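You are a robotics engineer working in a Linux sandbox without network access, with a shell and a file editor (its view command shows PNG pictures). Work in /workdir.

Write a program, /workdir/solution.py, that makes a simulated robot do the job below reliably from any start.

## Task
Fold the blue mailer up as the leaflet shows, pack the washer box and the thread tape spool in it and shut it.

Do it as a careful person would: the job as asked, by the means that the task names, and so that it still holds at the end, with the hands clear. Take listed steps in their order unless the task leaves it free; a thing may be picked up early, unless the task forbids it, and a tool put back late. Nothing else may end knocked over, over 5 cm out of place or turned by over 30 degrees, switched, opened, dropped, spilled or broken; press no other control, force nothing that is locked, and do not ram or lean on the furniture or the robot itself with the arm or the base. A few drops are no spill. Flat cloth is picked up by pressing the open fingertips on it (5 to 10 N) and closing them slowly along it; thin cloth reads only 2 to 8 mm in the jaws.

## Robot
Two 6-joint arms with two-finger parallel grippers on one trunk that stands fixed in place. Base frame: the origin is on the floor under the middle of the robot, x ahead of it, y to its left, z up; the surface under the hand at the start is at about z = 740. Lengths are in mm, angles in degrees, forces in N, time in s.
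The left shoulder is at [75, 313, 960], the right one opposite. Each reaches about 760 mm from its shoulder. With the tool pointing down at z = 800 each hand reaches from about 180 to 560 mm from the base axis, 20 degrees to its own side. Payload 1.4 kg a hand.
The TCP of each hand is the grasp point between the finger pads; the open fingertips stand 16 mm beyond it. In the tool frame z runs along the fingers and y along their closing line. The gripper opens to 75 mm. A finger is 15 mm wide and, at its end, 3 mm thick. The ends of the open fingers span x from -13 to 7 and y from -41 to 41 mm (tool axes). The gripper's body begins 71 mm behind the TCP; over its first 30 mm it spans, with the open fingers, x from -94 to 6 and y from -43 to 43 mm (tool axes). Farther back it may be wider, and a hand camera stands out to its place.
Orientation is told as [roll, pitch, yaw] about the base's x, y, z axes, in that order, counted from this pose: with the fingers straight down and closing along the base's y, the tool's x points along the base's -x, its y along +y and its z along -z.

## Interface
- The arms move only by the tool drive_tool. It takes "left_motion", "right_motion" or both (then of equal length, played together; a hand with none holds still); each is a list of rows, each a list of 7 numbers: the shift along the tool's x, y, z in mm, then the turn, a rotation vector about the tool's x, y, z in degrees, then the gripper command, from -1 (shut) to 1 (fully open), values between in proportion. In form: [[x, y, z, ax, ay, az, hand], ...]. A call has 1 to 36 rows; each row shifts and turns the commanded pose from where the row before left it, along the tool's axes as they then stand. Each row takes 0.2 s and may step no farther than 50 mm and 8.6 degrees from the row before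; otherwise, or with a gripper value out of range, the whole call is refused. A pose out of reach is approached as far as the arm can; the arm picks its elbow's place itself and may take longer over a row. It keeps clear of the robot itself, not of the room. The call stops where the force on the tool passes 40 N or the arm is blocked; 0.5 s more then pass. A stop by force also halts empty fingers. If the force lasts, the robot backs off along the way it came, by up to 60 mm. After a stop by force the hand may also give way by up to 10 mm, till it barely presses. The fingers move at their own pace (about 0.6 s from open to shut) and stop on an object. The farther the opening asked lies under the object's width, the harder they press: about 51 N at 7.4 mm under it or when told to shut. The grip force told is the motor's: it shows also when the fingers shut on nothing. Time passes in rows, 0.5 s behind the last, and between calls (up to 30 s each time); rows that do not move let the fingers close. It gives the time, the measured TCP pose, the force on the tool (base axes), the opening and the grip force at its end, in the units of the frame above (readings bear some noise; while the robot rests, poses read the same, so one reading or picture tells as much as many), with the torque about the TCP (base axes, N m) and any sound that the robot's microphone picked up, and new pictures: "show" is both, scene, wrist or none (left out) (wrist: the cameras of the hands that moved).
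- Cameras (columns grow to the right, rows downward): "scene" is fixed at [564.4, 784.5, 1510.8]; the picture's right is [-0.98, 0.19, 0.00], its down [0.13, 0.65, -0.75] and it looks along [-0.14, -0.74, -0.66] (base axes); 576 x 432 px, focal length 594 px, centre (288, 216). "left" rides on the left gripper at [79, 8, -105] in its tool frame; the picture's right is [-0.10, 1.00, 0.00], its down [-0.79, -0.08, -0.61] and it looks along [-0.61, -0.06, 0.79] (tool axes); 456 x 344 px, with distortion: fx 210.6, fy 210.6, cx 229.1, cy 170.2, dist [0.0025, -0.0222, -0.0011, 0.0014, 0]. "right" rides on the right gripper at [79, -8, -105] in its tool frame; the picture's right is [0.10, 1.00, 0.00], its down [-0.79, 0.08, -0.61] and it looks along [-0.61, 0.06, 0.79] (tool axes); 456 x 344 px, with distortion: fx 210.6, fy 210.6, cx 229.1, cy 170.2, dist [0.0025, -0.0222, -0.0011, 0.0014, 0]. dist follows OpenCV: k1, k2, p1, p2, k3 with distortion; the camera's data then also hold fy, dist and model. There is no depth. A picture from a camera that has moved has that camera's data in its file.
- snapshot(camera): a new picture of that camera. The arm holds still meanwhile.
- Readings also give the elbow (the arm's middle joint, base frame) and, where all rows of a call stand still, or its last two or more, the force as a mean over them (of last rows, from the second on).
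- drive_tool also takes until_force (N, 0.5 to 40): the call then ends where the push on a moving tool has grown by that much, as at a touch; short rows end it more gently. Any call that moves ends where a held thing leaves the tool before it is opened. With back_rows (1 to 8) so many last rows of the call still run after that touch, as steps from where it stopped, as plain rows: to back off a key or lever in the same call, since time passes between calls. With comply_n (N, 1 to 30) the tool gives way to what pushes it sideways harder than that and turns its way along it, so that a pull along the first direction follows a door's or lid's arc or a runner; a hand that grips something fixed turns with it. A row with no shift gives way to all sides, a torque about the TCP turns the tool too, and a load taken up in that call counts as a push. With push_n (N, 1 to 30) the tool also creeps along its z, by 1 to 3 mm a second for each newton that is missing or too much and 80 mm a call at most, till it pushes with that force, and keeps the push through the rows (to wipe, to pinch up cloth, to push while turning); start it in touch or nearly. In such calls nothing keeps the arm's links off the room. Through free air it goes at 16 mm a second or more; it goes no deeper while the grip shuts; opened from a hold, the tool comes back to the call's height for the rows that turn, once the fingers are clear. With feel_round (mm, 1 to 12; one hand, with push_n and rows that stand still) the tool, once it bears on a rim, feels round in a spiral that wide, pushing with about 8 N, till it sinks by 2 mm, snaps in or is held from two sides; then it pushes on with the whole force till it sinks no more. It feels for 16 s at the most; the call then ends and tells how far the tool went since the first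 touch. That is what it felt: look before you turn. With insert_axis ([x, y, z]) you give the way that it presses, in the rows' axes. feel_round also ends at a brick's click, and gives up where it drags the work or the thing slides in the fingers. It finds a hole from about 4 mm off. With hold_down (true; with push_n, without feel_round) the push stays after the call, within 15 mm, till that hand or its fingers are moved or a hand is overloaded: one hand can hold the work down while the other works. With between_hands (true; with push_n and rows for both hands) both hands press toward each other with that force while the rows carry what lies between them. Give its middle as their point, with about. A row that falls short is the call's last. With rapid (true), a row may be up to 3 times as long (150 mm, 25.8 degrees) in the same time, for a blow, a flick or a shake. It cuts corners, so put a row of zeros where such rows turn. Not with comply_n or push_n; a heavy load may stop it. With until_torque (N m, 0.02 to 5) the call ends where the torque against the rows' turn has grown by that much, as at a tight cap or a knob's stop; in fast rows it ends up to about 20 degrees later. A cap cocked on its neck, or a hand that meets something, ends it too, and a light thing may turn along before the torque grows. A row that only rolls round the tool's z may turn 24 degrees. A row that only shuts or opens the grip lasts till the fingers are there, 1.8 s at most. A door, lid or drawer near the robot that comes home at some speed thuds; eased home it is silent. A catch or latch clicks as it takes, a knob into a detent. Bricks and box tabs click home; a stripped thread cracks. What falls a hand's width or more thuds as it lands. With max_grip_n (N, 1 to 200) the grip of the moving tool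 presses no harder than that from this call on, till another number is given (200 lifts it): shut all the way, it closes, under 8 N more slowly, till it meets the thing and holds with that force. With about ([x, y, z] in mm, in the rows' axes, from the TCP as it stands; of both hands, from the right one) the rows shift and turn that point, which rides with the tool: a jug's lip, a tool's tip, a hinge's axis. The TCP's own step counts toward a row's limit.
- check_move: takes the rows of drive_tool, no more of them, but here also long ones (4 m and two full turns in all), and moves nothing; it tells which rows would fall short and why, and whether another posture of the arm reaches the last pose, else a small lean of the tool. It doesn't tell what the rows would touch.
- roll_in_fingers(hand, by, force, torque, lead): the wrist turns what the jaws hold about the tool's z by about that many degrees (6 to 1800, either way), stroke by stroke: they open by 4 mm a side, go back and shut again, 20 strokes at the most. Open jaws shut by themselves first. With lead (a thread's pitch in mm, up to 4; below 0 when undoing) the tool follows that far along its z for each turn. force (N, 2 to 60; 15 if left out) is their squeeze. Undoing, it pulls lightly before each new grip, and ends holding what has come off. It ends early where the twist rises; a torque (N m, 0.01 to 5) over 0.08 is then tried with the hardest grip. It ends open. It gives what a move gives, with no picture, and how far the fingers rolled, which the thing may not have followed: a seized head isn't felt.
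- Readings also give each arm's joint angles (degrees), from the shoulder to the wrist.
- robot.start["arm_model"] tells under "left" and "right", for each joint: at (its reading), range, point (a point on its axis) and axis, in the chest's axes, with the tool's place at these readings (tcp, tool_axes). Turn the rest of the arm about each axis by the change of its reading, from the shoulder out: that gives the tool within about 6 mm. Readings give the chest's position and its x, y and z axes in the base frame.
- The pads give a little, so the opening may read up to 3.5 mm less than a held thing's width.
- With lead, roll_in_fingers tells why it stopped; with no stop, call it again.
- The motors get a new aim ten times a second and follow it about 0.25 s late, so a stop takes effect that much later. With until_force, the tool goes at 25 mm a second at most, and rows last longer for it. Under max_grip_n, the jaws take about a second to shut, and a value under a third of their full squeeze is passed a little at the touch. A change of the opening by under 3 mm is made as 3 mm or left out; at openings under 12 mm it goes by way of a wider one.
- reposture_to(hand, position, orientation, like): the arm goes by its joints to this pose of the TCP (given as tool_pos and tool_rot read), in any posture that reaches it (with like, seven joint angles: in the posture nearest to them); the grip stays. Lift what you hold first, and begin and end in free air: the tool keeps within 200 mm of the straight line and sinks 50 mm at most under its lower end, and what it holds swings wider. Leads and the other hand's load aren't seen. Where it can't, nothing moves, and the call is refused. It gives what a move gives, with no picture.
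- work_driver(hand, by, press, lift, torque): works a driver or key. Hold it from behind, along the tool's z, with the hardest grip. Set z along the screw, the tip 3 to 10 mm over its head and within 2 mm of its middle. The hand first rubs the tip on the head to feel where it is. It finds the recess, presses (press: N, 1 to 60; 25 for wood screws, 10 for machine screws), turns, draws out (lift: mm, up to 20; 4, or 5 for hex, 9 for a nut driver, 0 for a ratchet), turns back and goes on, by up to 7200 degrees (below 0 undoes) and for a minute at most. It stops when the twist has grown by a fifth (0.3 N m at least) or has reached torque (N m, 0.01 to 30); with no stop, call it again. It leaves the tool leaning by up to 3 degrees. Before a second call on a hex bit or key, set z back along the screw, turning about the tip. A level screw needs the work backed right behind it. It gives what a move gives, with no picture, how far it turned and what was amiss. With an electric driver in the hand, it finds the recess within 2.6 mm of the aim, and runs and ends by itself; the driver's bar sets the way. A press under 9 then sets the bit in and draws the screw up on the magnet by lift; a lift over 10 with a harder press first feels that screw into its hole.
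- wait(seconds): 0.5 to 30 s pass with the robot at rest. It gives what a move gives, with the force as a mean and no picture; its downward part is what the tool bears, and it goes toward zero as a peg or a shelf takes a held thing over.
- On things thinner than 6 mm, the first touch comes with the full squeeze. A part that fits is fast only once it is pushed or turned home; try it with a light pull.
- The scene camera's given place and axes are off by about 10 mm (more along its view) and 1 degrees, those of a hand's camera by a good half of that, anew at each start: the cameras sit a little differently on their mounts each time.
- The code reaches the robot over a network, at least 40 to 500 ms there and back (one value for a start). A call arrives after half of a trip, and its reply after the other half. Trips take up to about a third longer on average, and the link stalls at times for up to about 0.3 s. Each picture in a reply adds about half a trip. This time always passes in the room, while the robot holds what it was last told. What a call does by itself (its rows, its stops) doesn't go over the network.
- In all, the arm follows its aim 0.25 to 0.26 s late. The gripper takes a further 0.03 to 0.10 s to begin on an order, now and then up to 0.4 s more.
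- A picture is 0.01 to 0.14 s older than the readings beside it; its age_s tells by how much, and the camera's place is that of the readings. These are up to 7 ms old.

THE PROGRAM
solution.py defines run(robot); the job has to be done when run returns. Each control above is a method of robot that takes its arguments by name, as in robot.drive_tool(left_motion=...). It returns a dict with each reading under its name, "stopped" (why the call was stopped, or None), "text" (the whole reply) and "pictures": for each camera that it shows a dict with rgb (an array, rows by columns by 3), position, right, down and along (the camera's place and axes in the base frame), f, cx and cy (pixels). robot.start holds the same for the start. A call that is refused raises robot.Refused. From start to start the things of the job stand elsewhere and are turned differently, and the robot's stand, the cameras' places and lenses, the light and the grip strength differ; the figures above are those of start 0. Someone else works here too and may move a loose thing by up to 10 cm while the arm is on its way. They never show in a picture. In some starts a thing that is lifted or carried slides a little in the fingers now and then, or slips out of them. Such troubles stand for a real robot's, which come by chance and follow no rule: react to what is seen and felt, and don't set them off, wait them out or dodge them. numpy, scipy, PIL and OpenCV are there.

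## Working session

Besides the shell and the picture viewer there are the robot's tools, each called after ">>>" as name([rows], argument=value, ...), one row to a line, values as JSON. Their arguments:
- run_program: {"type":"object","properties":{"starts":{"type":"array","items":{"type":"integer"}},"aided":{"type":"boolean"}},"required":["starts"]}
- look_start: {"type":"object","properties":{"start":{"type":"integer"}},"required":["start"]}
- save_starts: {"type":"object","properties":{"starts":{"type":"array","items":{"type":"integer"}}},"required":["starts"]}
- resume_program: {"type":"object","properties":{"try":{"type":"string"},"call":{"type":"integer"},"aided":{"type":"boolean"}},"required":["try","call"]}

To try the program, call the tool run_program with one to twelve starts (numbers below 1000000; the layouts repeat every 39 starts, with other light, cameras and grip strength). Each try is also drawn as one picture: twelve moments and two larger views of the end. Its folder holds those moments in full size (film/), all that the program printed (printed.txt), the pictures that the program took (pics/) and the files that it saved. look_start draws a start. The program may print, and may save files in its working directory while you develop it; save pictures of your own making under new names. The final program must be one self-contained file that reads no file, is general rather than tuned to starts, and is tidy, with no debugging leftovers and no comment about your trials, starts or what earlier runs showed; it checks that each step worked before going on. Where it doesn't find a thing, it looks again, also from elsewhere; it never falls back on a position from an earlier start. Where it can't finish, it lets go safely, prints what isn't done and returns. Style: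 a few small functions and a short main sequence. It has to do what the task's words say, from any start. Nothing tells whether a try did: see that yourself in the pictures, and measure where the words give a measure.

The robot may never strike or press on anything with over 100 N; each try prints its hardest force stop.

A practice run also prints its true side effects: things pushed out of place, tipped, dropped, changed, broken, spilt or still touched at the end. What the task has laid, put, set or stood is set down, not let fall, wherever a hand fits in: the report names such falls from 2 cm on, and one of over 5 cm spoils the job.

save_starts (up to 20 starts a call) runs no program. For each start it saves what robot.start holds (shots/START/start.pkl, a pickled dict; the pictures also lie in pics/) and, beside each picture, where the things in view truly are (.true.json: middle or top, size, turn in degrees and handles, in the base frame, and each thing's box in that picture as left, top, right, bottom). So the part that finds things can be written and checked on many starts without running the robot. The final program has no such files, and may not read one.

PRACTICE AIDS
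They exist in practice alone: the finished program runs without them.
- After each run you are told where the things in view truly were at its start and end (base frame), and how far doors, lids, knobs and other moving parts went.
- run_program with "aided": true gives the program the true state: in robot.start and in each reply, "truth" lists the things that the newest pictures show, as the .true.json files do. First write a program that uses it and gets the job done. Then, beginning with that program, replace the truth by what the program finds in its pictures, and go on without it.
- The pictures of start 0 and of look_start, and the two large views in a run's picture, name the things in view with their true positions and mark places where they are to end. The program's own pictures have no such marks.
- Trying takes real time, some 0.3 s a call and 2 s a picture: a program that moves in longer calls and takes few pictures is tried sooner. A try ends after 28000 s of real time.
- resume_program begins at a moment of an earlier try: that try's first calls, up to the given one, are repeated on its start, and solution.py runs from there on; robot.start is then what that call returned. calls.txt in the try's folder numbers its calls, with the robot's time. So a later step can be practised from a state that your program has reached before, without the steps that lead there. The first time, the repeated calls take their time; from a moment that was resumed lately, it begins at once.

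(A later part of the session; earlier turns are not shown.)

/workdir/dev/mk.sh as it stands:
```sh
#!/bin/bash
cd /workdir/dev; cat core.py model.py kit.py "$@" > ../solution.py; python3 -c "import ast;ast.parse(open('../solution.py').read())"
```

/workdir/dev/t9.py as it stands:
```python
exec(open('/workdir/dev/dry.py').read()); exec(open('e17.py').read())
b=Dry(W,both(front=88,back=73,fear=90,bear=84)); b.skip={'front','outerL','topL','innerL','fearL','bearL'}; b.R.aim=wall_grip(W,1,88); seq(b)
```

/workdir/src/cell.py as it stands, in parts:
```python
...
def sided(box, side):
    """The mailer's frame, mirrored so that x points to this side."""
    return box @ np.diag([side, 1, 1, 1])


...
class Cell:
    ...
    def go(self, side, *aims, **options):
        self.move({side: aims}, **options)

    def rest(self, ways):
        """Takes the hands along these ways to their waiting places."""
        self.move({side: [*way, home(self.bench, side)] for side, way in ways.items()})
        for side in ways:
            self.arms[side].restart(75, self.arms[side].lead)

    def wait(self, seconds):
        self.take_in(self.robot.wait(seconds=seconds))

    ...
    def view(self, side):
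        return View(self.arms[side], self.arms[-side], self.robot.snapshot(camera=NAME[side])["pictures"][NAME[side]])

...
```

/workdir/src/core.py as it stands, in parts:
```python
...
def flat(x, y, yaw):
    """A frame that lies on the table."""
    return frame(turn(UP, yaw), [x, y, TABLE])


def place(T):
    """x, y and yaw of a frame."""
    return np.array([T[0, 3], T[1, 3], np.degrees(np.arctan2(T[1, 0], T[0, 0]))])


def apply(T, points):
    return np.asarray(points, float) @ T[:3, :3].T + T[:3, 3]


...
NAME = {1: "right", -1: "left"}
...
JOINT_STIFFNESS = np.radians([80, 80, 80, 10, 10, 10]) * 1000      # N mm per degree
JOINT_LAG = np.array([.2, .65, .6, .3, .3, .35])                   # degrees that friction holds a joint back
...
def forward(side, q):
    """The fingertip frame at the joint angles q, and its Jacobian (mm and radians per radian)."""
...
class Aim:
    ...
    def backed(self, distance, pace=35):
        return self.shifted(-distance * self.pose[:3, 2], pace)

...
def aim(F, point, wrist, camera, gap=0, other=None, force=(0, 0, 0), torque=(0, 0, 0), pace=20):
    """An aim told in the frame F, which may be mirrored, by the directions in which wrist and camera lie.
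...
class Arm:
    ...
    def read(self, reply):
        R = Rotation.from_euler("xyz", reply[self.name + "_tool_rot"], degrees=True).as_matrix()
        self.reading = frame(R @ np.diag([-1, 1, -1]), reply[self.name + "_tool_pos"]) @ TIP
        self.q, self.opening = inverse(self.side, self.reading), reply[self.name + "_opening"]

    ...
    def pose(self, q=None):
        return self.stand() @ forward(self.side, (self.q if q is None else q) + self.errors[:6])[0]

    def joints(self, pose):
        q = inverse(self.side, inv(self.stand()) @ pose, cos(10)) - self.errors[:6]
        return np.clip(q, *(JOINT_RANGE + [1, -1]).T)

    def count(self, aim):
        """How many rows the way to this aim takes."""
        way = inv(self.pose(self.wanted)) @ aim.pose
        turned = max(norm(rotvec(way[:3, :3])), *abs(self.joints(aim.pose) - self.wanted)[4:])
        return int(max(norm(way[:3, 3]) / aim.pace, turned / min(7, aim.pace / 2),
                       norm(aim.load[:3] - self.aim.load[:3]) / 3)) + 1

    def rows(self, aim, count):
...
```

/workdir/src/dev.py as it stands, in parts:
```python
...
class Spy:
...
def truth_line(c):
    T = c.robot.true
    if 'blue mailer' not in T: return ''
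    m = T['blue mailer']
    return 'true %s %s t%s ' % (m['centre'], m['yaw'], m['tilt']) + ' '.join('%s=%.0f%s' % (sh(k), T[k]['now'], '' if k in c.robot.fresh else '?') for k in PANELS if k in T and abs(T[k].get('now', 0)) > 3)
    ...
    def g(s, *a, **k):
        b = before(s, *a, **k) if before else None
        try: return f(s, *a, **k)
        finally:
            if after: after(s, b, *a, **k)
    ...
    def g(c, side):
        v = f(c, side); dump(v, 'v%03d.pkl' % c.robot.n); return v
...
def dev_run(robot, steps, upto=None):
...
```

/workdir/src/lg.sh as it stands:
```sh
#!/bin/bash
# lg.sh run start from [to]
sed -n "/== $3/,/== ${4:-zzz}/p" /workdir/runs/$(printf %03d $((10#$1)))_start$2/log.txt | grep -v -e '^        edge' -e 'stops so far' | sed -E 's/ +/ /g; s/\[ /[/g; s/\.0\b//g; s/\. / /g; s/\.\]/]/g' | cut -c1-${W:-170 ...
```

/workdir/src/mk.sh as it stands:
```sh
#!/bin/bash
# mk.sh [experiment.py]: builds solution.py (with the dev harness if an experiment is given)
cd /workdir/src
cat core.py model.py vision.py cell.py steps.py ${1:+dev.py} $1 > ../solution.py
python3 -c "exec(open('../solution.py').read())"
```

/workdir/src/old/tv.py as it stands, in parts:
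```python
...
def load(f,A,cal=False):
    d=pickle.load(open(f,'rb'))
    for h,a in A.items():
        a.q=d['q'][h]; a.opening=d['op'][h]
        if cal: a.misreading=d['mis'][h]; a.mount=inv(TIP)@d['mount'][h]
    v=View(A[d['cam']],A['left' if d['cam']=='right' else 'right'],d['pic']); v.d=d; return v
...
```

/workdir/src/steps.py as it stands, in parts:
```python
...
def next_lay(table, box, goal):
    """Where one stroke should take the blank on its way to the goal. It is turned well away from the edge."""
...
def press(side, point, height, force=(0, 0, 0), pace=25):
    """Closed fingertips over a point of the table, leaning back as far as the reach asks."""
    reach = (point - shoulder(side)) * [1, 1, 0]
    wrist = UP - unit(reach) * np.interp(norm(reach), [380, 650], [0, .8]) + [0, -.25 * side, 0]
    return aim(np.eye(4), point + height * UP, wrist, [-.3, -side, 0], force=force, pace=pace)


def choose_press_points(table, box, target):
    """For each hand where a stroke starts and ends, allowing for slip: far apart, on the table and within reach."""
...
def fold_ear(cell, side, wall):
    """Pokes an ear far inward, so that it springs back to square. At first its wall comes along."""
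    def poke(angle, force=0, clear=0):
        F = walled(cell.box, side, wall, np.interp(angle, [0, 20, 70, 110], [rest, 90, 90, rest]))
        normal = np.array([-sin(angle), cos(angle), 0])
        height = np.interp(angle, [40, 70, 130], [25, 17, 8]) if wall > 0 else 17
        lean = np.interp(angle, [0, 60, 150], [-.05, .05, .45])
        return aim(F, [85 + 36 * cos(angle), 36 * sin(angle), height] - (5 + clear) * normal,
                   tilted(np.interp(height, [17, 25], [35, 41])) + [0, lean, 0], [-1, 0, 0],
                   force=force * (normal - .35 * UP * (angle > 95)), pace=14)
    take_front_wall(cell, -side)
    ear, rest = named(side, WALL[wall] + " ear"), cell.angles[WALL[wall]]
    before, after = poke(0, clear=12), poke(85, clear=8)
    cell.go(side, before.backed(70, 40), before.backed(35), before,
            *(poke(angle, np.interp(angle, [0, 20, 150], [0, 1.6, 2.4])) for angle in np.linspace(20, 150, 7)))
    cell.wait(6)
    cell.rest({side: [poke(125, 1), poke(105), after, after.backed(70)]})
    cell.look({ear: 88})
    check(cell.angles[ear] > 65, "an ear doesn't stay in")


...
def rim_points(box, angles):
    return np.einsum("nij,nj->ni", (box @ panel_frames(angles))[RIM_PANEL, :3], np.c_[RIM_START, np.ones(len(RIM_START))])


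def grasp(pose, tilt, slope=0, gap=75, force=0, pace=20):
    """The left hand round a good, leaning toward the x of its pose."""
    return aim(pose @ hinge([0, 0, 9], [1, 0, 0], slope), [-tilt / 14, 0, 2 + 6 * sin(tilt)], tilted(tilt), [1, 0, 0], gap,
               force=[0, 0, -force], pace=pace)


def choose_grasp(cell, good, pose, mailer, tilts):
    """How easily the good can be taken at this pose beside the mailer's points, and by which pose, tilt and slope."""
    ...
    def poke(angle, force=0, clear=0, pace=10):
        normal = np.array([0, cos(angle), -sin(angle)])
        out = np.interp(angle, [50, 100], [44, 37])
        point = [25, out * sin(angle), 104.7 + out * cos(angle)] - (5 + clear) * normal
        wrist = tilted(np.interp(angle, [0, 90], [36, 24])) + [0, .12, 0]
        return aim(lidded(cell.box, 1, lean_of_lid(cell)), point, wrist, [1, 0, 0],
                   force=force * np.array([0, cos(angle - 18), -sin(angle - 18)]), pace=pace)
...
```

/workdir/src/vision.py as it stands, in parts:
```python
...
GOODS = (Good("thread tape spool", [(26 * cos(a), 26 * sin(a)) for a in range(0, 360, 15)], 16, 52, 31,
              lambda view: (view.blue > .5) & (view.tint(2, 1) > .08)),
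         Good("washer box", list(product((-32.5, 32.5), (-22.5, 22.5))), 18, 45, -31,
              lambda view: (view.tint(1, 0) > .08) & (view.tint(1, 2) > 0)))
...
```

```bash
cd /workdir/src; cat dry.py t9.py lk.py tv.py; ls ../runs/062_start29 | grep st_
```

```text
exec(open('tv.py').read())
# dry run of a step on a stub cell: prints joints/leeway of each aim
class Stub(Cell):
    def __init__(s,y,angles={},verbose=False):
        s.arms=mkarms(); s.bench=s.box=flat(400,y,-90+y/10); s.angles={**dict.fromkeys(PANELS,0),**angles}; s.holder=s.held=s.grip=None; s.clicks=0; s.out=[]; s.goods={}
        for h,a in s.arms.items(): a.aim=home(s.box,h); a.q=a.wanted=inverse(h,a.aim.pose); a.opening=2.5; a.lead=np.zeros(6)
    def move(s,ways,**k):
        for h,w in ways.items():
            for a in w: s.out.append((caller(),h,a)); s.arms[h].aim=a; s.arms[h].q=inverse(h,a.pose)
    def wait(s,t): pass
    def look(s,*g):
        if g: s.angles.update(g[0])
    def show(s,below=8):
        for c,h,a in s.out:
            l=leeway(h,a.pose)
            if l<below: print('  ',c,NAME[h][0],apply(inv(s.bench),a.pose[:3,3]).round(),inverse(h,a.pose).round(),'%.0f'%l)
        s.out=[]
def check(*a): pass
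def handpts(gap):
    D=[0,2,8,16,26,36,46,56,72,87]; TH=[3,3.4,4.5,5.9,7.6,11.6,15.8,20,24,27]; XM=[-4,-6,-12,-20.6,-28.8,-37,-45.6,-54,-68,-72]
    P={'tip':[],'fing':[]}
    for d in np.arange(0,88,4.):
        for x in np.linspace(np.interp(d,D,XM),6,6):
            for y in (0,np.interp(d,D,TH)*np.interp(x,[np.interp(d,D,XM),6],[.5,1])):
                for s in(-1,1): P['tip' if d<25 else 'fing'].append([x,s*(gap/2+y),-d])
    P['palm']=np.mgrid[-94:7:10,-43:44:8.6,-117:-86:10].reshape(3,-1).T
    a=np.arange(0,360,30); P['cyl']=[[-44+32*cos(t),32*sin(t),-d] for t in a for d in range(117,200,12)]
    P['cam']=np.r_[np.mgrid[60:101:10,-22:23:11,-146:-109:12].reshape(3,-1).T,np.linspace([-10,0,-150],[80,0,-135],10)]
    return {k:np.array(v,float) for k,v in P.items()}
def armpts(side,q,gap):
    T=forward(side,q)[0]; H={k:apply(T,v) for k,v in handpts(gap).items()}
    J5=apply(T,[-44,0,-182.3]); R=turn([0,0,side],q[0])@turn([0,1,0],q[1]+q[2]-90+q[3]); a=np.arange(0,360,30)
    H['hous']=np.array([J5+R@[32*cos(t),32*sin(t),d] for t in a for d in range(0,91,15)]+[J5+R@[-74+36*cos(t),w,36*sin(t)] for t in a for w in (-36,0,36)])
    return H
def pdist(X,poly):
    poly=np.array(poly,float); a=poly; b=np.roll(poly,-1,0); p=X[:,None,:2]
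    t=np.clip(((p-a)*(b-a)).sum(-1)/(((b-a)**2).sum(-1)+1e-9),0,1); d=np.linalg.norm(p-a-t[...,None]*(b-a),axis=-1).min(1)
    ins=(((a[:,1]>p[...,1])!=(b[:,1]>p[...,1]))&(p[...,0]<(b[:,0]-a[:,0])*(p[...,1]-a[:,1])/(b[:,1]-a[:,1]+1e-12)+a[:,0])).sum(1)%2==1
    return np.hypot(np.where(ins,0,d),np.maximum(abs(X[:,2]-1.5)-1.5,0))
def sweep(c,angles,skip=(),near=12,tip=2,lee=8,n=3,pair=True):
    """clearances along the recorded ways, with the box at the bench"""
    from scipy.spatial import cKDTree
    fr=dict(zip(PANELS,c.bench@panel_frames(angles))); last=dict(getattr(c,'from_',{h:home(c.bench,h) for h in NAME}))
    clip=lambda h,a:np.clip(inverse(h,a.pose),*(JOINT_RANGE+[1,-1]).T)
    for who,h,a in c.out:
        out={}
        for s in np.linspace(0,1,n+1)[1:]:
            H=armpts(h,clip(h,last[h])*(1-s)+s*clip(h,a),last[h].gap*(1-s)+s*a.gap)
            for k,X in H.items():
                for nme,F in fr.items():
                    if any(w in nme for w in skip) and k in('tip','fing'): continue
                    d=pdist(apply(inv(F),X),PANELS[nme][3]).min()
                    if d<(tip if k=='tip' else near if k!='fing' else near/2): out[k+':'+sh(nme)]=min(d,out.get(k+':'+sh(nme),99))
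                if k!='tip' and X[:,2].min()-TABLE<near: out[k+':table']=min(X[:,2].min()-TABLE,out.get(k+':table',99))
            if pair:
                d=cKDTree(np.vstack(list(armpts(-h,clip(-h,last[-h]),last[-h].gap).values()))).query(np.vstack(list(H.values())))[0].min()
                if d<60: out['OTHER']=min(d,out.get('OTHER',99))
        last[h]=a; l=leeway(h,a.pose)
        if out or l<lee: print('  ',who,NAME[h][0],apply(inv(c.bench),a.pose[:3,3]).round(),('%s lee %.0f'%(inverse(h,a.pose).round(),l)) if l<lee else '',' '.join('%s=%.0f'%kv for kv in out.items()))
    c.out=[]; c.from_=last
exec(open('dry.py').read())
E4={named(s,w+' ear'):88 for s in NAME for w in ('front','back')}
for y in (0,-76):
    print('=====',y)
    c=Stub(y,dict(front=82,back=42)); c.box=c.bench@frame(turn(UP,-10)); crease_back(c); c.show(7)
    for side in (1,-1):
      for wall in (1,-1):
        c=Stub(y,dict(front=86,back=74)); fold_ear(c,side,wall); c.show(7)
    for side in (-1,1):
        A=dict(front=86,back=74,**E4); c=Stub(y,A); fold_side(c,side); c.show(7)
        A.update({named(side,k):v for k,v in zip(('outer','top','inner'),(52,48,63))}); c=Stub(y,A); c.holder=-side; c.held=c.arms[-side].aim; fold_side(c,side); c.out=c.out[:6]; print('sprung'); sweep(c,A,near=12,tip=4,lee=7,skip=['outer'])
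    c=Stub(y,dict(FOLDED)); fold_first_wing(c); fold_flap(c); fold_second_wing(c); c.angles['flap']=62
    tighten_wedge=lambda c:0; shut(c); c.show(7)
exec(open('tv.py').read())
def getlook(run,n):
    d=load('/workdir/runs/%s/look%03d.pkl'%(run,n)); d['views']=[load('/workdir/runs/%s/v%03d.pkl'%(run,i)) for i in range(d['n']+1,d['end']+1)]
    m=d['true']['blue mailer']; d['tbox']=flat(*m['centre'][:2],m['yaw']); d['tang']={k:d['true'][k].get('now',0) if k in d['true'] else 0 for k in PANELS}; return d
def pm(v,box,ang): return v.paint_mailer(inv(v.pose())@box@panel_frames(ang))
def mis(V,box,ang): return sum((v.known*(v.blue-pm(v,box,ang)/255)**2).sum() for v in V)
def sa(a): return ' '.join('%s=%.0f'%(sh(k),v) for k,v in a.items() if abs(v)>3)
# offline helpers
import pickle,glob,time,os,sys
for f in ('core','model','vision','cell','steps','dev'):
    if os.path.exists('/workdir/src/%s.py'%f): exec(open('/workdir/src/%s.py'%f).read())
np.set_printoptions(precision=1,suppress=True,linewidth=200)
def se3(v): return frame(Rotation.from_rotvec(v[3:]).as_matrix(),v[:3])
NOM={-1:inv(TIP)@se3([79.2,7.7,-104.2,-0.4964,-0.5475,1.6017]),1:inv(TIP)@se3([79.2,-7.8,-104.4,-0.5337,-0.4839,1.4153])}
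def mkarms():
    A={}
    for h in NOM:
        a=Arm.__new__(Arm); a.side=h; a.name=NAME[h]; a.errors=np.zeros(15); a.mount=NOM[h]; a.cast=.31; A[h]=a
    return A
def loadold(f,A,cal=False):
    d=pickle.load(open(f,'rb'))
    for h,a in A.items():
        a.q=d['q'][a.name]; a.opening=d['op'][a.name]
        if cal: a.errors=np.r_[d['mis'][a.name],np.zeros(9)]; a.mount=inv(TIP)@d['mount'][a.name]
    s=-1 if d['cam']=='left' else 1
    A[s].told_mount=inv(forward(s,A[s].q)[0])@camera_frame(d['pic'])
    v=View(A[s],A[-s],d['pic']); v.d=d; return v
def overlay(v,img,gam=.7):
    o=(255*(v.rgb[...,::-1]/255)**gam*(.7+.3*v.known[...,None])).astype(np.uint8); e=cv2.morphologyEx(np.uint8(img),cv2.MORPH_GRADIENT,np.ones((2,2)))>0; o[e]=(0,0,255); return o
def sheet(ims,cols,sc=1):
    ims=[cv2.resize(i if i.ndim==3 else np.dstack([i]*3),None,fx=sc,fy=sc,interpolation=cv2.INTER_AREA) for i in ims]
    while len(ims)%cols: ims.append(ims[0]*0)
    cv2.imwrite('/workdir/tmp/a.png',np.vstack([np.hstack(ims[i:i+cols]) for i in range(0,len(ims),cols)]))
def top_image(V): return np.dstack([mosaic(V,[v.rgb[...,c] for v in V])[0] for c in (2,1,0)]).astype(np.uint8)
st_007_clearS.pkl
st_041_clearW.pkl
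st_054_slide.pkl
st_071_measure.pkl
st_086_swing.pkl
st_094_front.pkl
st_099_back.pkl
st_105_earRF.pkl
st_112_earRB.pkl
st_116_earLF.pkl
st_125_earLB.pkl
st_138_sideL.pkl
st_158_sideR.pkl
st_180_packS.pkl
st_194_packW.pkl
st_208_wingR.pkl
st_219_flap.pkl
st_231_wingL.pkl
st_246_shut.pkl
st_264_end.pkl
```

```bash
cd /workdir/src; cat > rows.py <<'EOF'
exec(open('tv.py').read())
TAU=JOINT_LAG*JOINT_STIFFNESS
def fric(side,q):
    J=forward(side,q)[1]; M=np.linalg.pinv(J.T)[:3]*TAU
    return max(norm(M@np.array(s)) for s in product((1,-1),repeat=6))
class Fake:
    Refused=KeyError
    def __init__(s,c,show): s.c=c; s.show=show; s.n=0; s.last={'time_s':0}
def dry(run,st,show=None):
    c=load('/workdir/runs/%s/%s.pkl'%(run,st))['cell']; c.robot=Fake(c,show); c.trace=[]
    def play(legs,options):
        owners=[]; k=0
        for i,leg in enumerate(legs):
            n=max(c.arms[s].count(e) for s,e in leg.items())
            for s,e in leg.items():
                a=c.arms[s]; q0=a.wanted; a.rows(e,n)
                for j in range(n): q=q0+(a.wanted-q0)*(j+1)/n; c.trace.append((caller2(),k+j+1,s,q,apply(inv(c.box),a.pose(q)[:3,3]),fric(s,q)))
                a.q=a.wanted; a.opening=max(e.gap,2.5)
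            k+=n
        return []
    c.play=play; c.wait=lambda t:0; c.look=lambda *g:c.angles.update(g[0]) if g else 0
    return c
def caller2():
    f=sys._getframe(2)
    while f.f_code.co_name in ('g','go','rest','move','play','tour','work'): f=f.f_back
    return '%s:%d'%(f.f_code.co_name,f.f_lineno)
def log(*a): pass
def show(c,sel=lambda t:True):
    for t in c.trace:
        if sel(t): print(t[0],t[1],NAME[t[2]][0],t[3].round(),t[4].round(),'%.0f'%t[5])
    c.trace=[]
EOF
cat > t16.py <<'EOF'
exec(open('rows.py').read())
c=dry('062_start29','st_125_earLB'); fold_ear(c,-1,1); show(c,lambda t:t[1]<30 and t[0].endswith('273') or t[1]<26)
EOF
python3 t16.py | head -40
```

```text
fold_ear:279 1 l [ 10.  20. 107.  36.  53.  19.] [-183.  -45.  151.] 8
fold_ear:279 2 l [ 10.  25. 101.  39.  53.  24.] [-180.  -31.  152.] 8
fold_ear:279 3 l [10. 29. 96. 43. 53. 29.] [-177.  -18.  152.] 8
fold_ear:279 4 l [10. 33. 90. 46. 53. 33.] [-175.   -4.  151.] 9
fold_ear:279 5 l [10. 37. 84. 50. 52. 38.] [-173.    8.  148.] 9
fold_ear:279 6 l [ 9. 41. 79. 53. 52. 43.] [-171.   21.  145.] 10
fold_ear:279 7 l [ 9. 45. 73. 56. 52. 48.] [-169.   33.  141.] 11
fold_ear:279 8 l [ 9. 50. 68. 60. 52. 52.] [-168.   43.  136.] 12
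fold_ear:279 9 l [ 9. 54. 62. 63. 52. 57.] [-167.   54.  129.] 13
fold_ear:279 10 l [ 9. 58. 56. 67. 51. 62.] [-166.   63.  122.] 14
fold_ear:279 11 l [ 9. 62. 51. 70. 51. 67.] [-166.   71.  114.] 16
fold_ear:279 12 l [ 9. 66. 45. 73. 51. 71.] [-165.   78.  105.] 19
fold_ear:279 13 l [ 8. 71. 40. 77. 51. 76.] [-165.   84.   95.] 23
fold_ear:279 14 l [ 8. 75. 34. 80. 51. 81.] [-166.   88.   85.] 29
fold_ear:279 15 l [ 8. 79. 28. 84. 50. 86.] [-166.   91.   74.] 40
fold_ear:279 16 l [ 8. 83. 23. 87. 50. 91.] [-167.   92.   63.] 65
fold_ear:279 17 l [11. 86. 23. 87. 49. 94.] [-144.   81.   43.] 65
fold_ear:279 18 l [11. 86. 23. 86. 49. 95.] [-137.   79.   36.] 65
fold_ear:279 19 l [12. 87. 23. 85. 49. 96.] [-129.   78.   28.] 65
fold_ear:279 20 l [13. 88. 23. 84. 48. 97.] [-121.   76.   20.] 65
fold_ear:279 21 l [13. 78. 43. 67. 49. 98.] [-119.   81.   19.] 20
fold_ear:279 22 l [14. 67. 63. 50. 49. 98.] [-119.   71.   21.] 12
fold_ear:279 23 l [14. 57. 84. 33. 50. 99.] [-121.   46.   26.] 9
fold_ear:279 24 l [ 15.  53.  92.  26.  51. 100.] [-115.   34.   26.] 9
fold_ear:279 25 l [ 16.  52.  95.  22.  53. 101.] [-110.   29.   23.] 8
fold_ear:282 1 l [ 25.  49.  98.  13.  62. 110.] [-62.  30.  17.] 8
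fold_ear:282 2 l [ 24.  50.  96.  17.  61. 109.] [-68.  26.  19.] 8
fold_ear:282 3 l [ 22.  50.  94.  22.  58. 107.] [-81.  22.  22.] 8
fold_ear:282 4 l [ 20.  49.  97.  20.  58. 106.] [-91.  22.  21.] 8
fold_ear:282 5 l [ 19.  49.  99.  18.  58. 104.] [-101.   21.   20.] 8
fold_ear:282 6 l [ 17.  46.  99.  22.  58. 102.] [-114.   21.   39.] 8
fold_ear:282 7 l [ 15.  43.  99.  27.  57. 100.] [-128.   19.   58.] 8
fold_ear:282 8 l [14. 40. 99. 31. 57. 97.] [-141.   16.   78.] 8
fold_ear:282 9 l [ 13.  38. 100.  31.  57.  91.] [-142.   10.   86.] 8
fold_ear:282 10 l [ 13.  36. 101.  31.  56.  85.] [-144.    3.   94.] 8
fold_ear:282 11 l [ 13.  34. 102.  31.  56.  78.] [-147.   -3.  102.] 8
fold_ear:282 12 l [ 13.  32. 103.  31.  56.  72.] [-149.  -10.  109.] 8
fold_ear:282 13 l [ 12.  31. 104.  31.  56.  65.] [-153.  -16.  115.] 8
fold_ear:282 14 l [ 12.  29. 105.  32.  55.  59.] [-156.  -23.  121.] 8
fold_ear:282 15 l [ 12.  27. 106.  32.  55.  52.] [-160.  -29.  126.] 8
```

```bash
cd /workdir/src; python3 - <<'EOF'
s=open('steps.py').read()
s=s.replace("np.interp(angle, [0, 20, 70, 110], [rest, 90, 90, rest]))","np.interp(angle, [70, 110], [90, rest]))")
s=s.replace("before, after = poke(0, clear=12), poke(85, clear=8)","before, after = poke(0, clear=12 + .7 * (90 - rest)), poke(85, clear=8)")
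open('steps.py','w').write(s)
EOF
cat > t16.py <<'EOF'
exec(open('rows.py').read())
c=dry('062_start29','st_125_earLB'); fold_ear(c,-1,1); show(c,lambda t:t[1]>8 and t[0].endswith('279') and t[1]<20)
c=dry('062_start13','st_007_clearS'); good=GOODS[0]
e,hold=choose_grasp(c,good,c.goods[good],rim_points(c.box,c.angles),(18,32,42)); print(e,place(hold[0]),hold[1:])
near, over = grasp(*hold).backed(30), grasp(*hold).backed(100, 40)
c.go(-1,over); c.trace=[]; c.go(-1, over, near, grasp(*hold, force=1, pace=10)); show(c)
c=load('/workdir/runs/062_start29/st_071_measure.pkl')['cell']
box=flat(490,-107.8,-147.6); tgt=next_lay(c.table,box,c.edge_pose); print(place(tgt))
for side,(a,b) in choose_press_points(c.table,box,tgt).items():
    for s in np.linspace(0,1,5):
        q=c.arms[side].joints(press(side,a+(b-a)*s,4).pose); print(side,(a+(b-a)*s).round(),q.round(),fric(side,q).round())
EOF
python3 t16.py | head -60
```

```text
fold_ear:279 9 l [ 9. 46. 78. 50. 51. 63.] [-166.   40.  123.] 10
fold_ear:279 10 l [ 9. 49. 74. 52. 51. 69.] [-166.   50.  116.] 10
fold_ear:279 11 l [ 9. 53. 70. 54. 51. 74.] [-165.   60.  108.] 11
fold_ear:279 12 l [ 8. 56. 67. 56. 51. 80.] [-166.   70.   99.] 12
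fold_ear:279 13 l [ 8. 59. 63. 58. 50. 85.] [-166.   78.   90.] 13
fold_ear:279 14 l [ 8. 63. 59. 60. 50. 91.] [-167.   87.   79.] 14
fold_ear:279 15 l [11. 64. 62. 53. 50. 94.] [-144.   85.   53.] 13
fold_ear:279 16 l [12. 65. 63. 51. 50. 96.] [-136.   84.   44.] 13
fold_ear:279 17 l [13. 66. 63. 49. 50. 97.] [-129.   84.   35.] 12
fold_ear:279 18 l [13. 67. 64. 47. 50. 98.] [-121.   83.   26.] 12
fold_ear:279 19 l [14. 63. 70. 42. 50. 98.] [-121.   72.   26.] 11
14.0 [552.3  83.8 100. ] (32, 0)
<module>:6 1 l [ 13.  50.  66.  49.  59. -62.] [-180.  312.   90.] 12
<module>:6 2 l [ 14.  53.  65.  46.  60. -61.] [-167.  312.   70.] 12
<module>:6 3 l [ 15.  56.  65.  43.  60. -59.] [-155.  310.   51.] 12
<module>:6 4 l [ 16.  58.  65.  40.  60. -58.] [-143.  307.   31.] 12
<module>:6 5 l [ 17.  59.  65.  39.  61. -57.] [-138.  306.   22.] 12
<module>:6 6 l [ 18.  61.  64.  38.  61. -57.] [-133.  305.   14.] 12
<module>:6 7 l [ 18.  62.  63.  36.  61. -56.] [-127.  304.    5.] 12
[ 429.9  -53.4 -135.6]
1 [ 363. -188.  740.] [ 19.  30. 120.  23.  75. -50.] 7.0
1 [ 350. -178.  740.] [ 21.  29. 122.  22.  75. -47.] 7.0
1 [ 336. -168.  740.] [ 24.  27. 125.  20.  75. -45.] 7.0
1 [ 323. -158.  740.] [ 26.  26. 127.  18.  75. -42.] 7.0
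1 [ 309. -148.  740.] [ 29.  25. 129.  17.  76. -39.] 7.0
-1 [617. -27. 740.] [ 31.  67.  61.   7.  82. -46.] 13.0
-1 [592.  -3. 740.] [ 30.  61.  71.   6.  81. -46.] 11.0
-1 [568.  21. 740.] [ 29.  56.  79.   7.  81. -46.] 10.0
-1 [543.  45. 740.] [ 28.  52.  86.   9.  80. -46.] 9.0
-1 [519.  70. 740.] [ 26.  48.  90.  12.  79. -46.] 8.0
```

```bash
cd /workdir/src; cat > x2.py <<'EOF'
NAMES='survey clearS clearW slide measure swing front back earRF earRB earLF earLB sideL sideR packS packW wingR flap wingL shut'.split()
STEPS=[(n,*s[1:]) for n,s in zip(NAMES,STEPS)]+[('end',None)]
def peek(cell,side,what):
    cell.robot.fresh=set(); cell.view(side); log('     ',what,cell.robot.last[NAME[side]+'_contact_force'],truth_line(cell))
def press_side(cell, side):
    def top(height, force=0, pace=20):
        return aim(sided(cell.box, side), [79, 0, height], [.15, -.25, 1], [1, 0, 0], force=[-force/10, force / 8, -force], pace=pace)
    peek(cell,side,'before')
    cell.go(side, top(100, pace=35), top(80), top(63, 2, 10), top(61, 24 if side<0 else 18))
    peek(cell,side,'pressed')
    cv2.imwrite('p%d.png'%side,cell.view(side).rgb[...,::-1])
    cell.wait(2); peek(cell,side,'2s')
    cell.wait(5); peek(cell,side,'7s')
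    cell.go(side, top(61, 2)); peek(cell,side,'eased')
    cell.go(side, top(61, 30)); peek(cell,side,'30N')
    cell.wait(4); peek(cell,side,'30N 4s')
    cell.rest({side: [top(62, 2), top(100)]}); peek(cell,side,'free')
def run(robot): dev_run(robot,STEPS,'packS')
EOF
./mk.sh x2.py
```

```text
(no output)
```

>>> resume_program(try="062_start57", call=93, aided=true)

```text
start 57: the program ran to its end; ended at 469 s after 64 calls; force stops 0; side effects: none; picture: runs/063_start57/film.png
truly, at the start (base frame, mm): blue mailer middle [421.0, -96.0, 741.0], turned -135.0 degrees; washer box middle [581.0, 189.0, 749.0], turned 152.0 degrees; blue mailer inside top [424.0, -99.0, 743.0], turned -135.0 degrees; thread tape spool middle [665.0, 78.0, 748.0], turned 45.0 degrees; blue mailer right front ear middle [287.0, -115.0, 741.0], turned to -0.0 degrees (shut 90.0, open 0.0); blue mailer right outer wall middle [338.0, -179.0, 741.0], turned to -0.0 degrees (shut 90.0, open 0.0); blue mailer right wall top middle [315.0, -202.0, 741.0], turned to 0.0 degrees (shut 90.0, open 0.0); blue mailer right inner wall middle [293.0, -224.0, 741.0], turned to 0.0 degrees (shut 90.0, open 0.0); blue mailer front wall middle [363.0, -37.0, 741.0], turned to 0.0 degrees (shut 90.0, open 0.0); blue mailer right back ear middle [402.0, -230.0, 741.0], turned to 0.0 degrees (shut 90.0, open 0.0); blue mailer back wall middle [480.0, -155.0, 741.0], turned to -0.0 degrees (shut 90.0, open 0.0); blue mailer left front ear middle [440.0, 39.0, 741.0], turned to -0.0 degrees (shut 90.0, open 0.0); blue mailer right lid wing middle [468.0, -282.0, 741.0], turned to 0.0 degrees (shut 90.0, open 0.0); blue mailer left outer wall middle [504.0, -13.0, 741.0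], turned to -0.0 degrees (shut 90.0, open 0.0); blue mailer lid middle [537.0, -212.0, 741.0], turned to -0.0 degrees (shut 90.0, open 0.0); blue mailer left back ear middle [556.0, -77.0, 741.0], turned to 0.0 degrees (shut 90.0, open 0.0)
truly, at the end (base frame, mm): blue mailer middle [393.0, -18.0, 741.0], turned -93.0 degrees; washer box middle [693.0, 318.0, 749.0], turned -178.0 degrees; blue mailer inside top [397.0, -18.0, 743.0], turned -93.0 degrees; thread tape spool middle [700.0, 199.0, 748.0], turned 37.0 degrees; blue mailer right lid wing middle [442.0, -119.0, 853.0], turned to -0.3 degrees (shut 90.0, open 0.0); blue mailer left lid wing middle [451.0, 77.0, 853.0], turned to -0.1 degrees (shut 90.0, open 0.0); blue mailer right wall top middle [389.0, -103.0, 800.0], turned to 86.0 degrees (shut 90.0, open 0.0); blue mailer left wall top middle [397.0, 67.0, 800.0], turned to 82.2 degrees (shut 90.0, open 0.0); blue mailer right outer wall middle [389.0, -107.0, 771.0], turned to 89.5 degrees (shut 90.0, open 0.0); blue mailer left outer wall middle [397.0, 70.0, 771.0], turned to 89.6 degrees (shut 90.0, open 0.0); blue mailer right inner wall middle [389.0, -100.0, 771.0], turned to 93.2 degrees (shut 90.0, open 0.0); blue mailer left inner wall middle [397.0, 63.0, 772.0], turned to 97.1 degrees (shut 90.0, open 0.0); blue mailer tuck flap middle [447.0, -21.0, 930.0], turned to -1.3 degrees (shut 90.0, open 0.0); blue mailer lid middle [447.0, -21.0, 852.0], turned to -0.2 degrees (shut 90.0, open 0.0); blue mailer front wall middle [339.0, -16.0, 770.0], turned to 89.3 degrees (shut 90.0, open 0.0); blue mailer back wall middle [447.0, -21.0, 771.0], turned to 90.2 degrees (shut 90.0, open 0.0)
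truly, parts that move: blue mailer right front ear turns from 90 (shut) to 0 (open) degrees: -0 at the start, -4.3 to 162 on the way, 89.5 at the end; blue mailer right outer wall turns from 90 (shut) to 0 (open) degrees: -0 at the start, -0 to 90.5 on the way, 89.5 at the end; blue mailer right wall top turns from 90 (shut) to 0 (open) degrees: 0 at the start, -0.2 to 99.1 on the way, 86 at the end; blue mailer right inner wall turns from 90 (shut) to 0 (open) degrees: 0 at the start, 0 to 102.5 on the way, 93.2 at the end; blue mailer front wall turns from 90 (shut) to 0 (open) degrees: 0 at the start, 0 to 137.9 on the way, 89.3 at the end; blue mailer right back ear turns from 90 (shut) to 0 (open) degrees: 0 at the start, -4 to 151.1 on the way, 89.5 at the end; blue mailer back wall turns from 90 (shut) to 0 (open) degrees: -0 at the start, -0 to 137.4 on the way, 90.2 at the end; blue mailer left front ear turns from 90 (shut) to 0 (open) degrees: -0 at the start, -4.3 to 151.3 on the way, 89.5 at the end
```

```bash
cd /workdir/src; W=220 ./lg.sh 63 57 sideL | grep -E -A22 "before" | grep -E "before|pressed|2s|7s|eased|30N|free|press_side|heard" | sed -E 's/ [RL](fe|be)=[-0-9?]*//g; s/front=.*back=[0-9?]*//' | cut -c1-130
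```

```text
 before [-0.5, 0.4, -3.5] true [388, -17, 742] -93 t0  Lo=90 Lt=79 Li=100
 TEXT 108 heard: click, click
 #108 press_side:1631 t351 l p[-83 -11 58] e[-0.9 -8.3 -3.1] o0
 pressed [-2.5, 2.7, 25.6] true [390, -22, 742] -93 t0  Lo=90 Lt=81 Li=98
 2s [-2.8, 3.3, 24.3] true [391, -22, 742] -93 t0  Lo=90 Lt=81 Li=98
 7s [-3.5, 3.1, 24] true [391, -22, 742] -93 t0  Lo=90 Lt=81 Li=98
 #115 press_side:1636 t364 l p[-81 -7 61] e[-2.4 -6.8 0.4] o0
 eased [-5.2, 5.7, 2] true [391, -22, 742] -93 t0  Lo=90 Lt=81 Li=98
 #117 press_side:1637 t368 l p[-82 -11 53] e[-2.7 -11.3 -7.6] o0
 30N [-2.3, 2.8, 27.9] true [391, -22, 742] -93 t0  Lo=90 Lt=82 Li=97
 30N 4s [-1.6, 1.8, 28.1] true [391, -22, 742] -93 t0  Lo=90 Lt=82 Li=97
 #121 press_side:1639 t380 l p[-191 -53 151] e[1.3 -0.8 1.3] o75.1
 free [6.3, 0.7, 0.4] true [391, -22, 742] -93 t0  Lo=90? Lt=82 Li=97?
 before [0.4, -0.5, -3.4] true [391, -19, 742] -93 t0  Ro=90 Rt=81 Ri=99 Lo=90 Lt=82 Li=97
 #140 press_side:1631 t432 r p[81 -4 62] e[2 -2.9 1.4] o0
 pressed [-3.5, -2.4, 22.5] true [392, -19, 741] -93 t0  Ro=90 Rt=83 Ri=96 Lo=90 Lt=82 Li=97
 2s [-3.3, -2.5, 22.4] true [392, -19, 741] -93 t0  Ro=90 Rt=83 Ri=96 Lo=90 Lt=82 Li=97
 7s [-3.8, -2.9, 22.5] true [392, -18, 741] -93 t0  Ro=90 Rt=84 Ri=96 Lo=90 Lt=82 Li=97
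 #147 press_side:1636 t446 r p[82 -1 64] e[3.4 -1.2 2.6] o0
 eased [-2.6, -1.4, 6] true [392, -18, 741] -93 t0  Ro=90 Rt=84 Ri=96 Lo=90 Lt=82 Li=97
 #149 press_side:1637 t449 r p[84 -5 58] e[4.5 -4.3 -3.1] o0
 30N [-6.2, -2, 30.2] true [392, -18, 741] -93 t0  Ro=90 Rt=86 Ri=94 Lo=90 Lt=82 Li=97
 30N 4s [-4.9, -1.9, 29.5] true [393, -18, 741] -93 t0  Ro=90 Rt=86 Ri=93 Lo=90 Lt=82 Li=97
 #153 press_side:1639 t461 r p[191 -44 148] e[2 0.6 -2.2] o74.9
 free [6.7, -1.2, -0.5] true [393, -18, 742] -93 t0  Ro=90? Rt=86 Ri=93 Lo=90 Lt=82 Li=97
```

```bash
cd /workdir/runs/063_start57; python3 -c "
import cv2,numpy as np
cv2.imwrite('/workdir/tmp/a.png',np.hstack([cv2.resize(cv2.imread(f)[40:260,100:360],None,fx=2,fy=2) for f in ('p-1.png','p1.png')]))"
```

```text
(no output)
```

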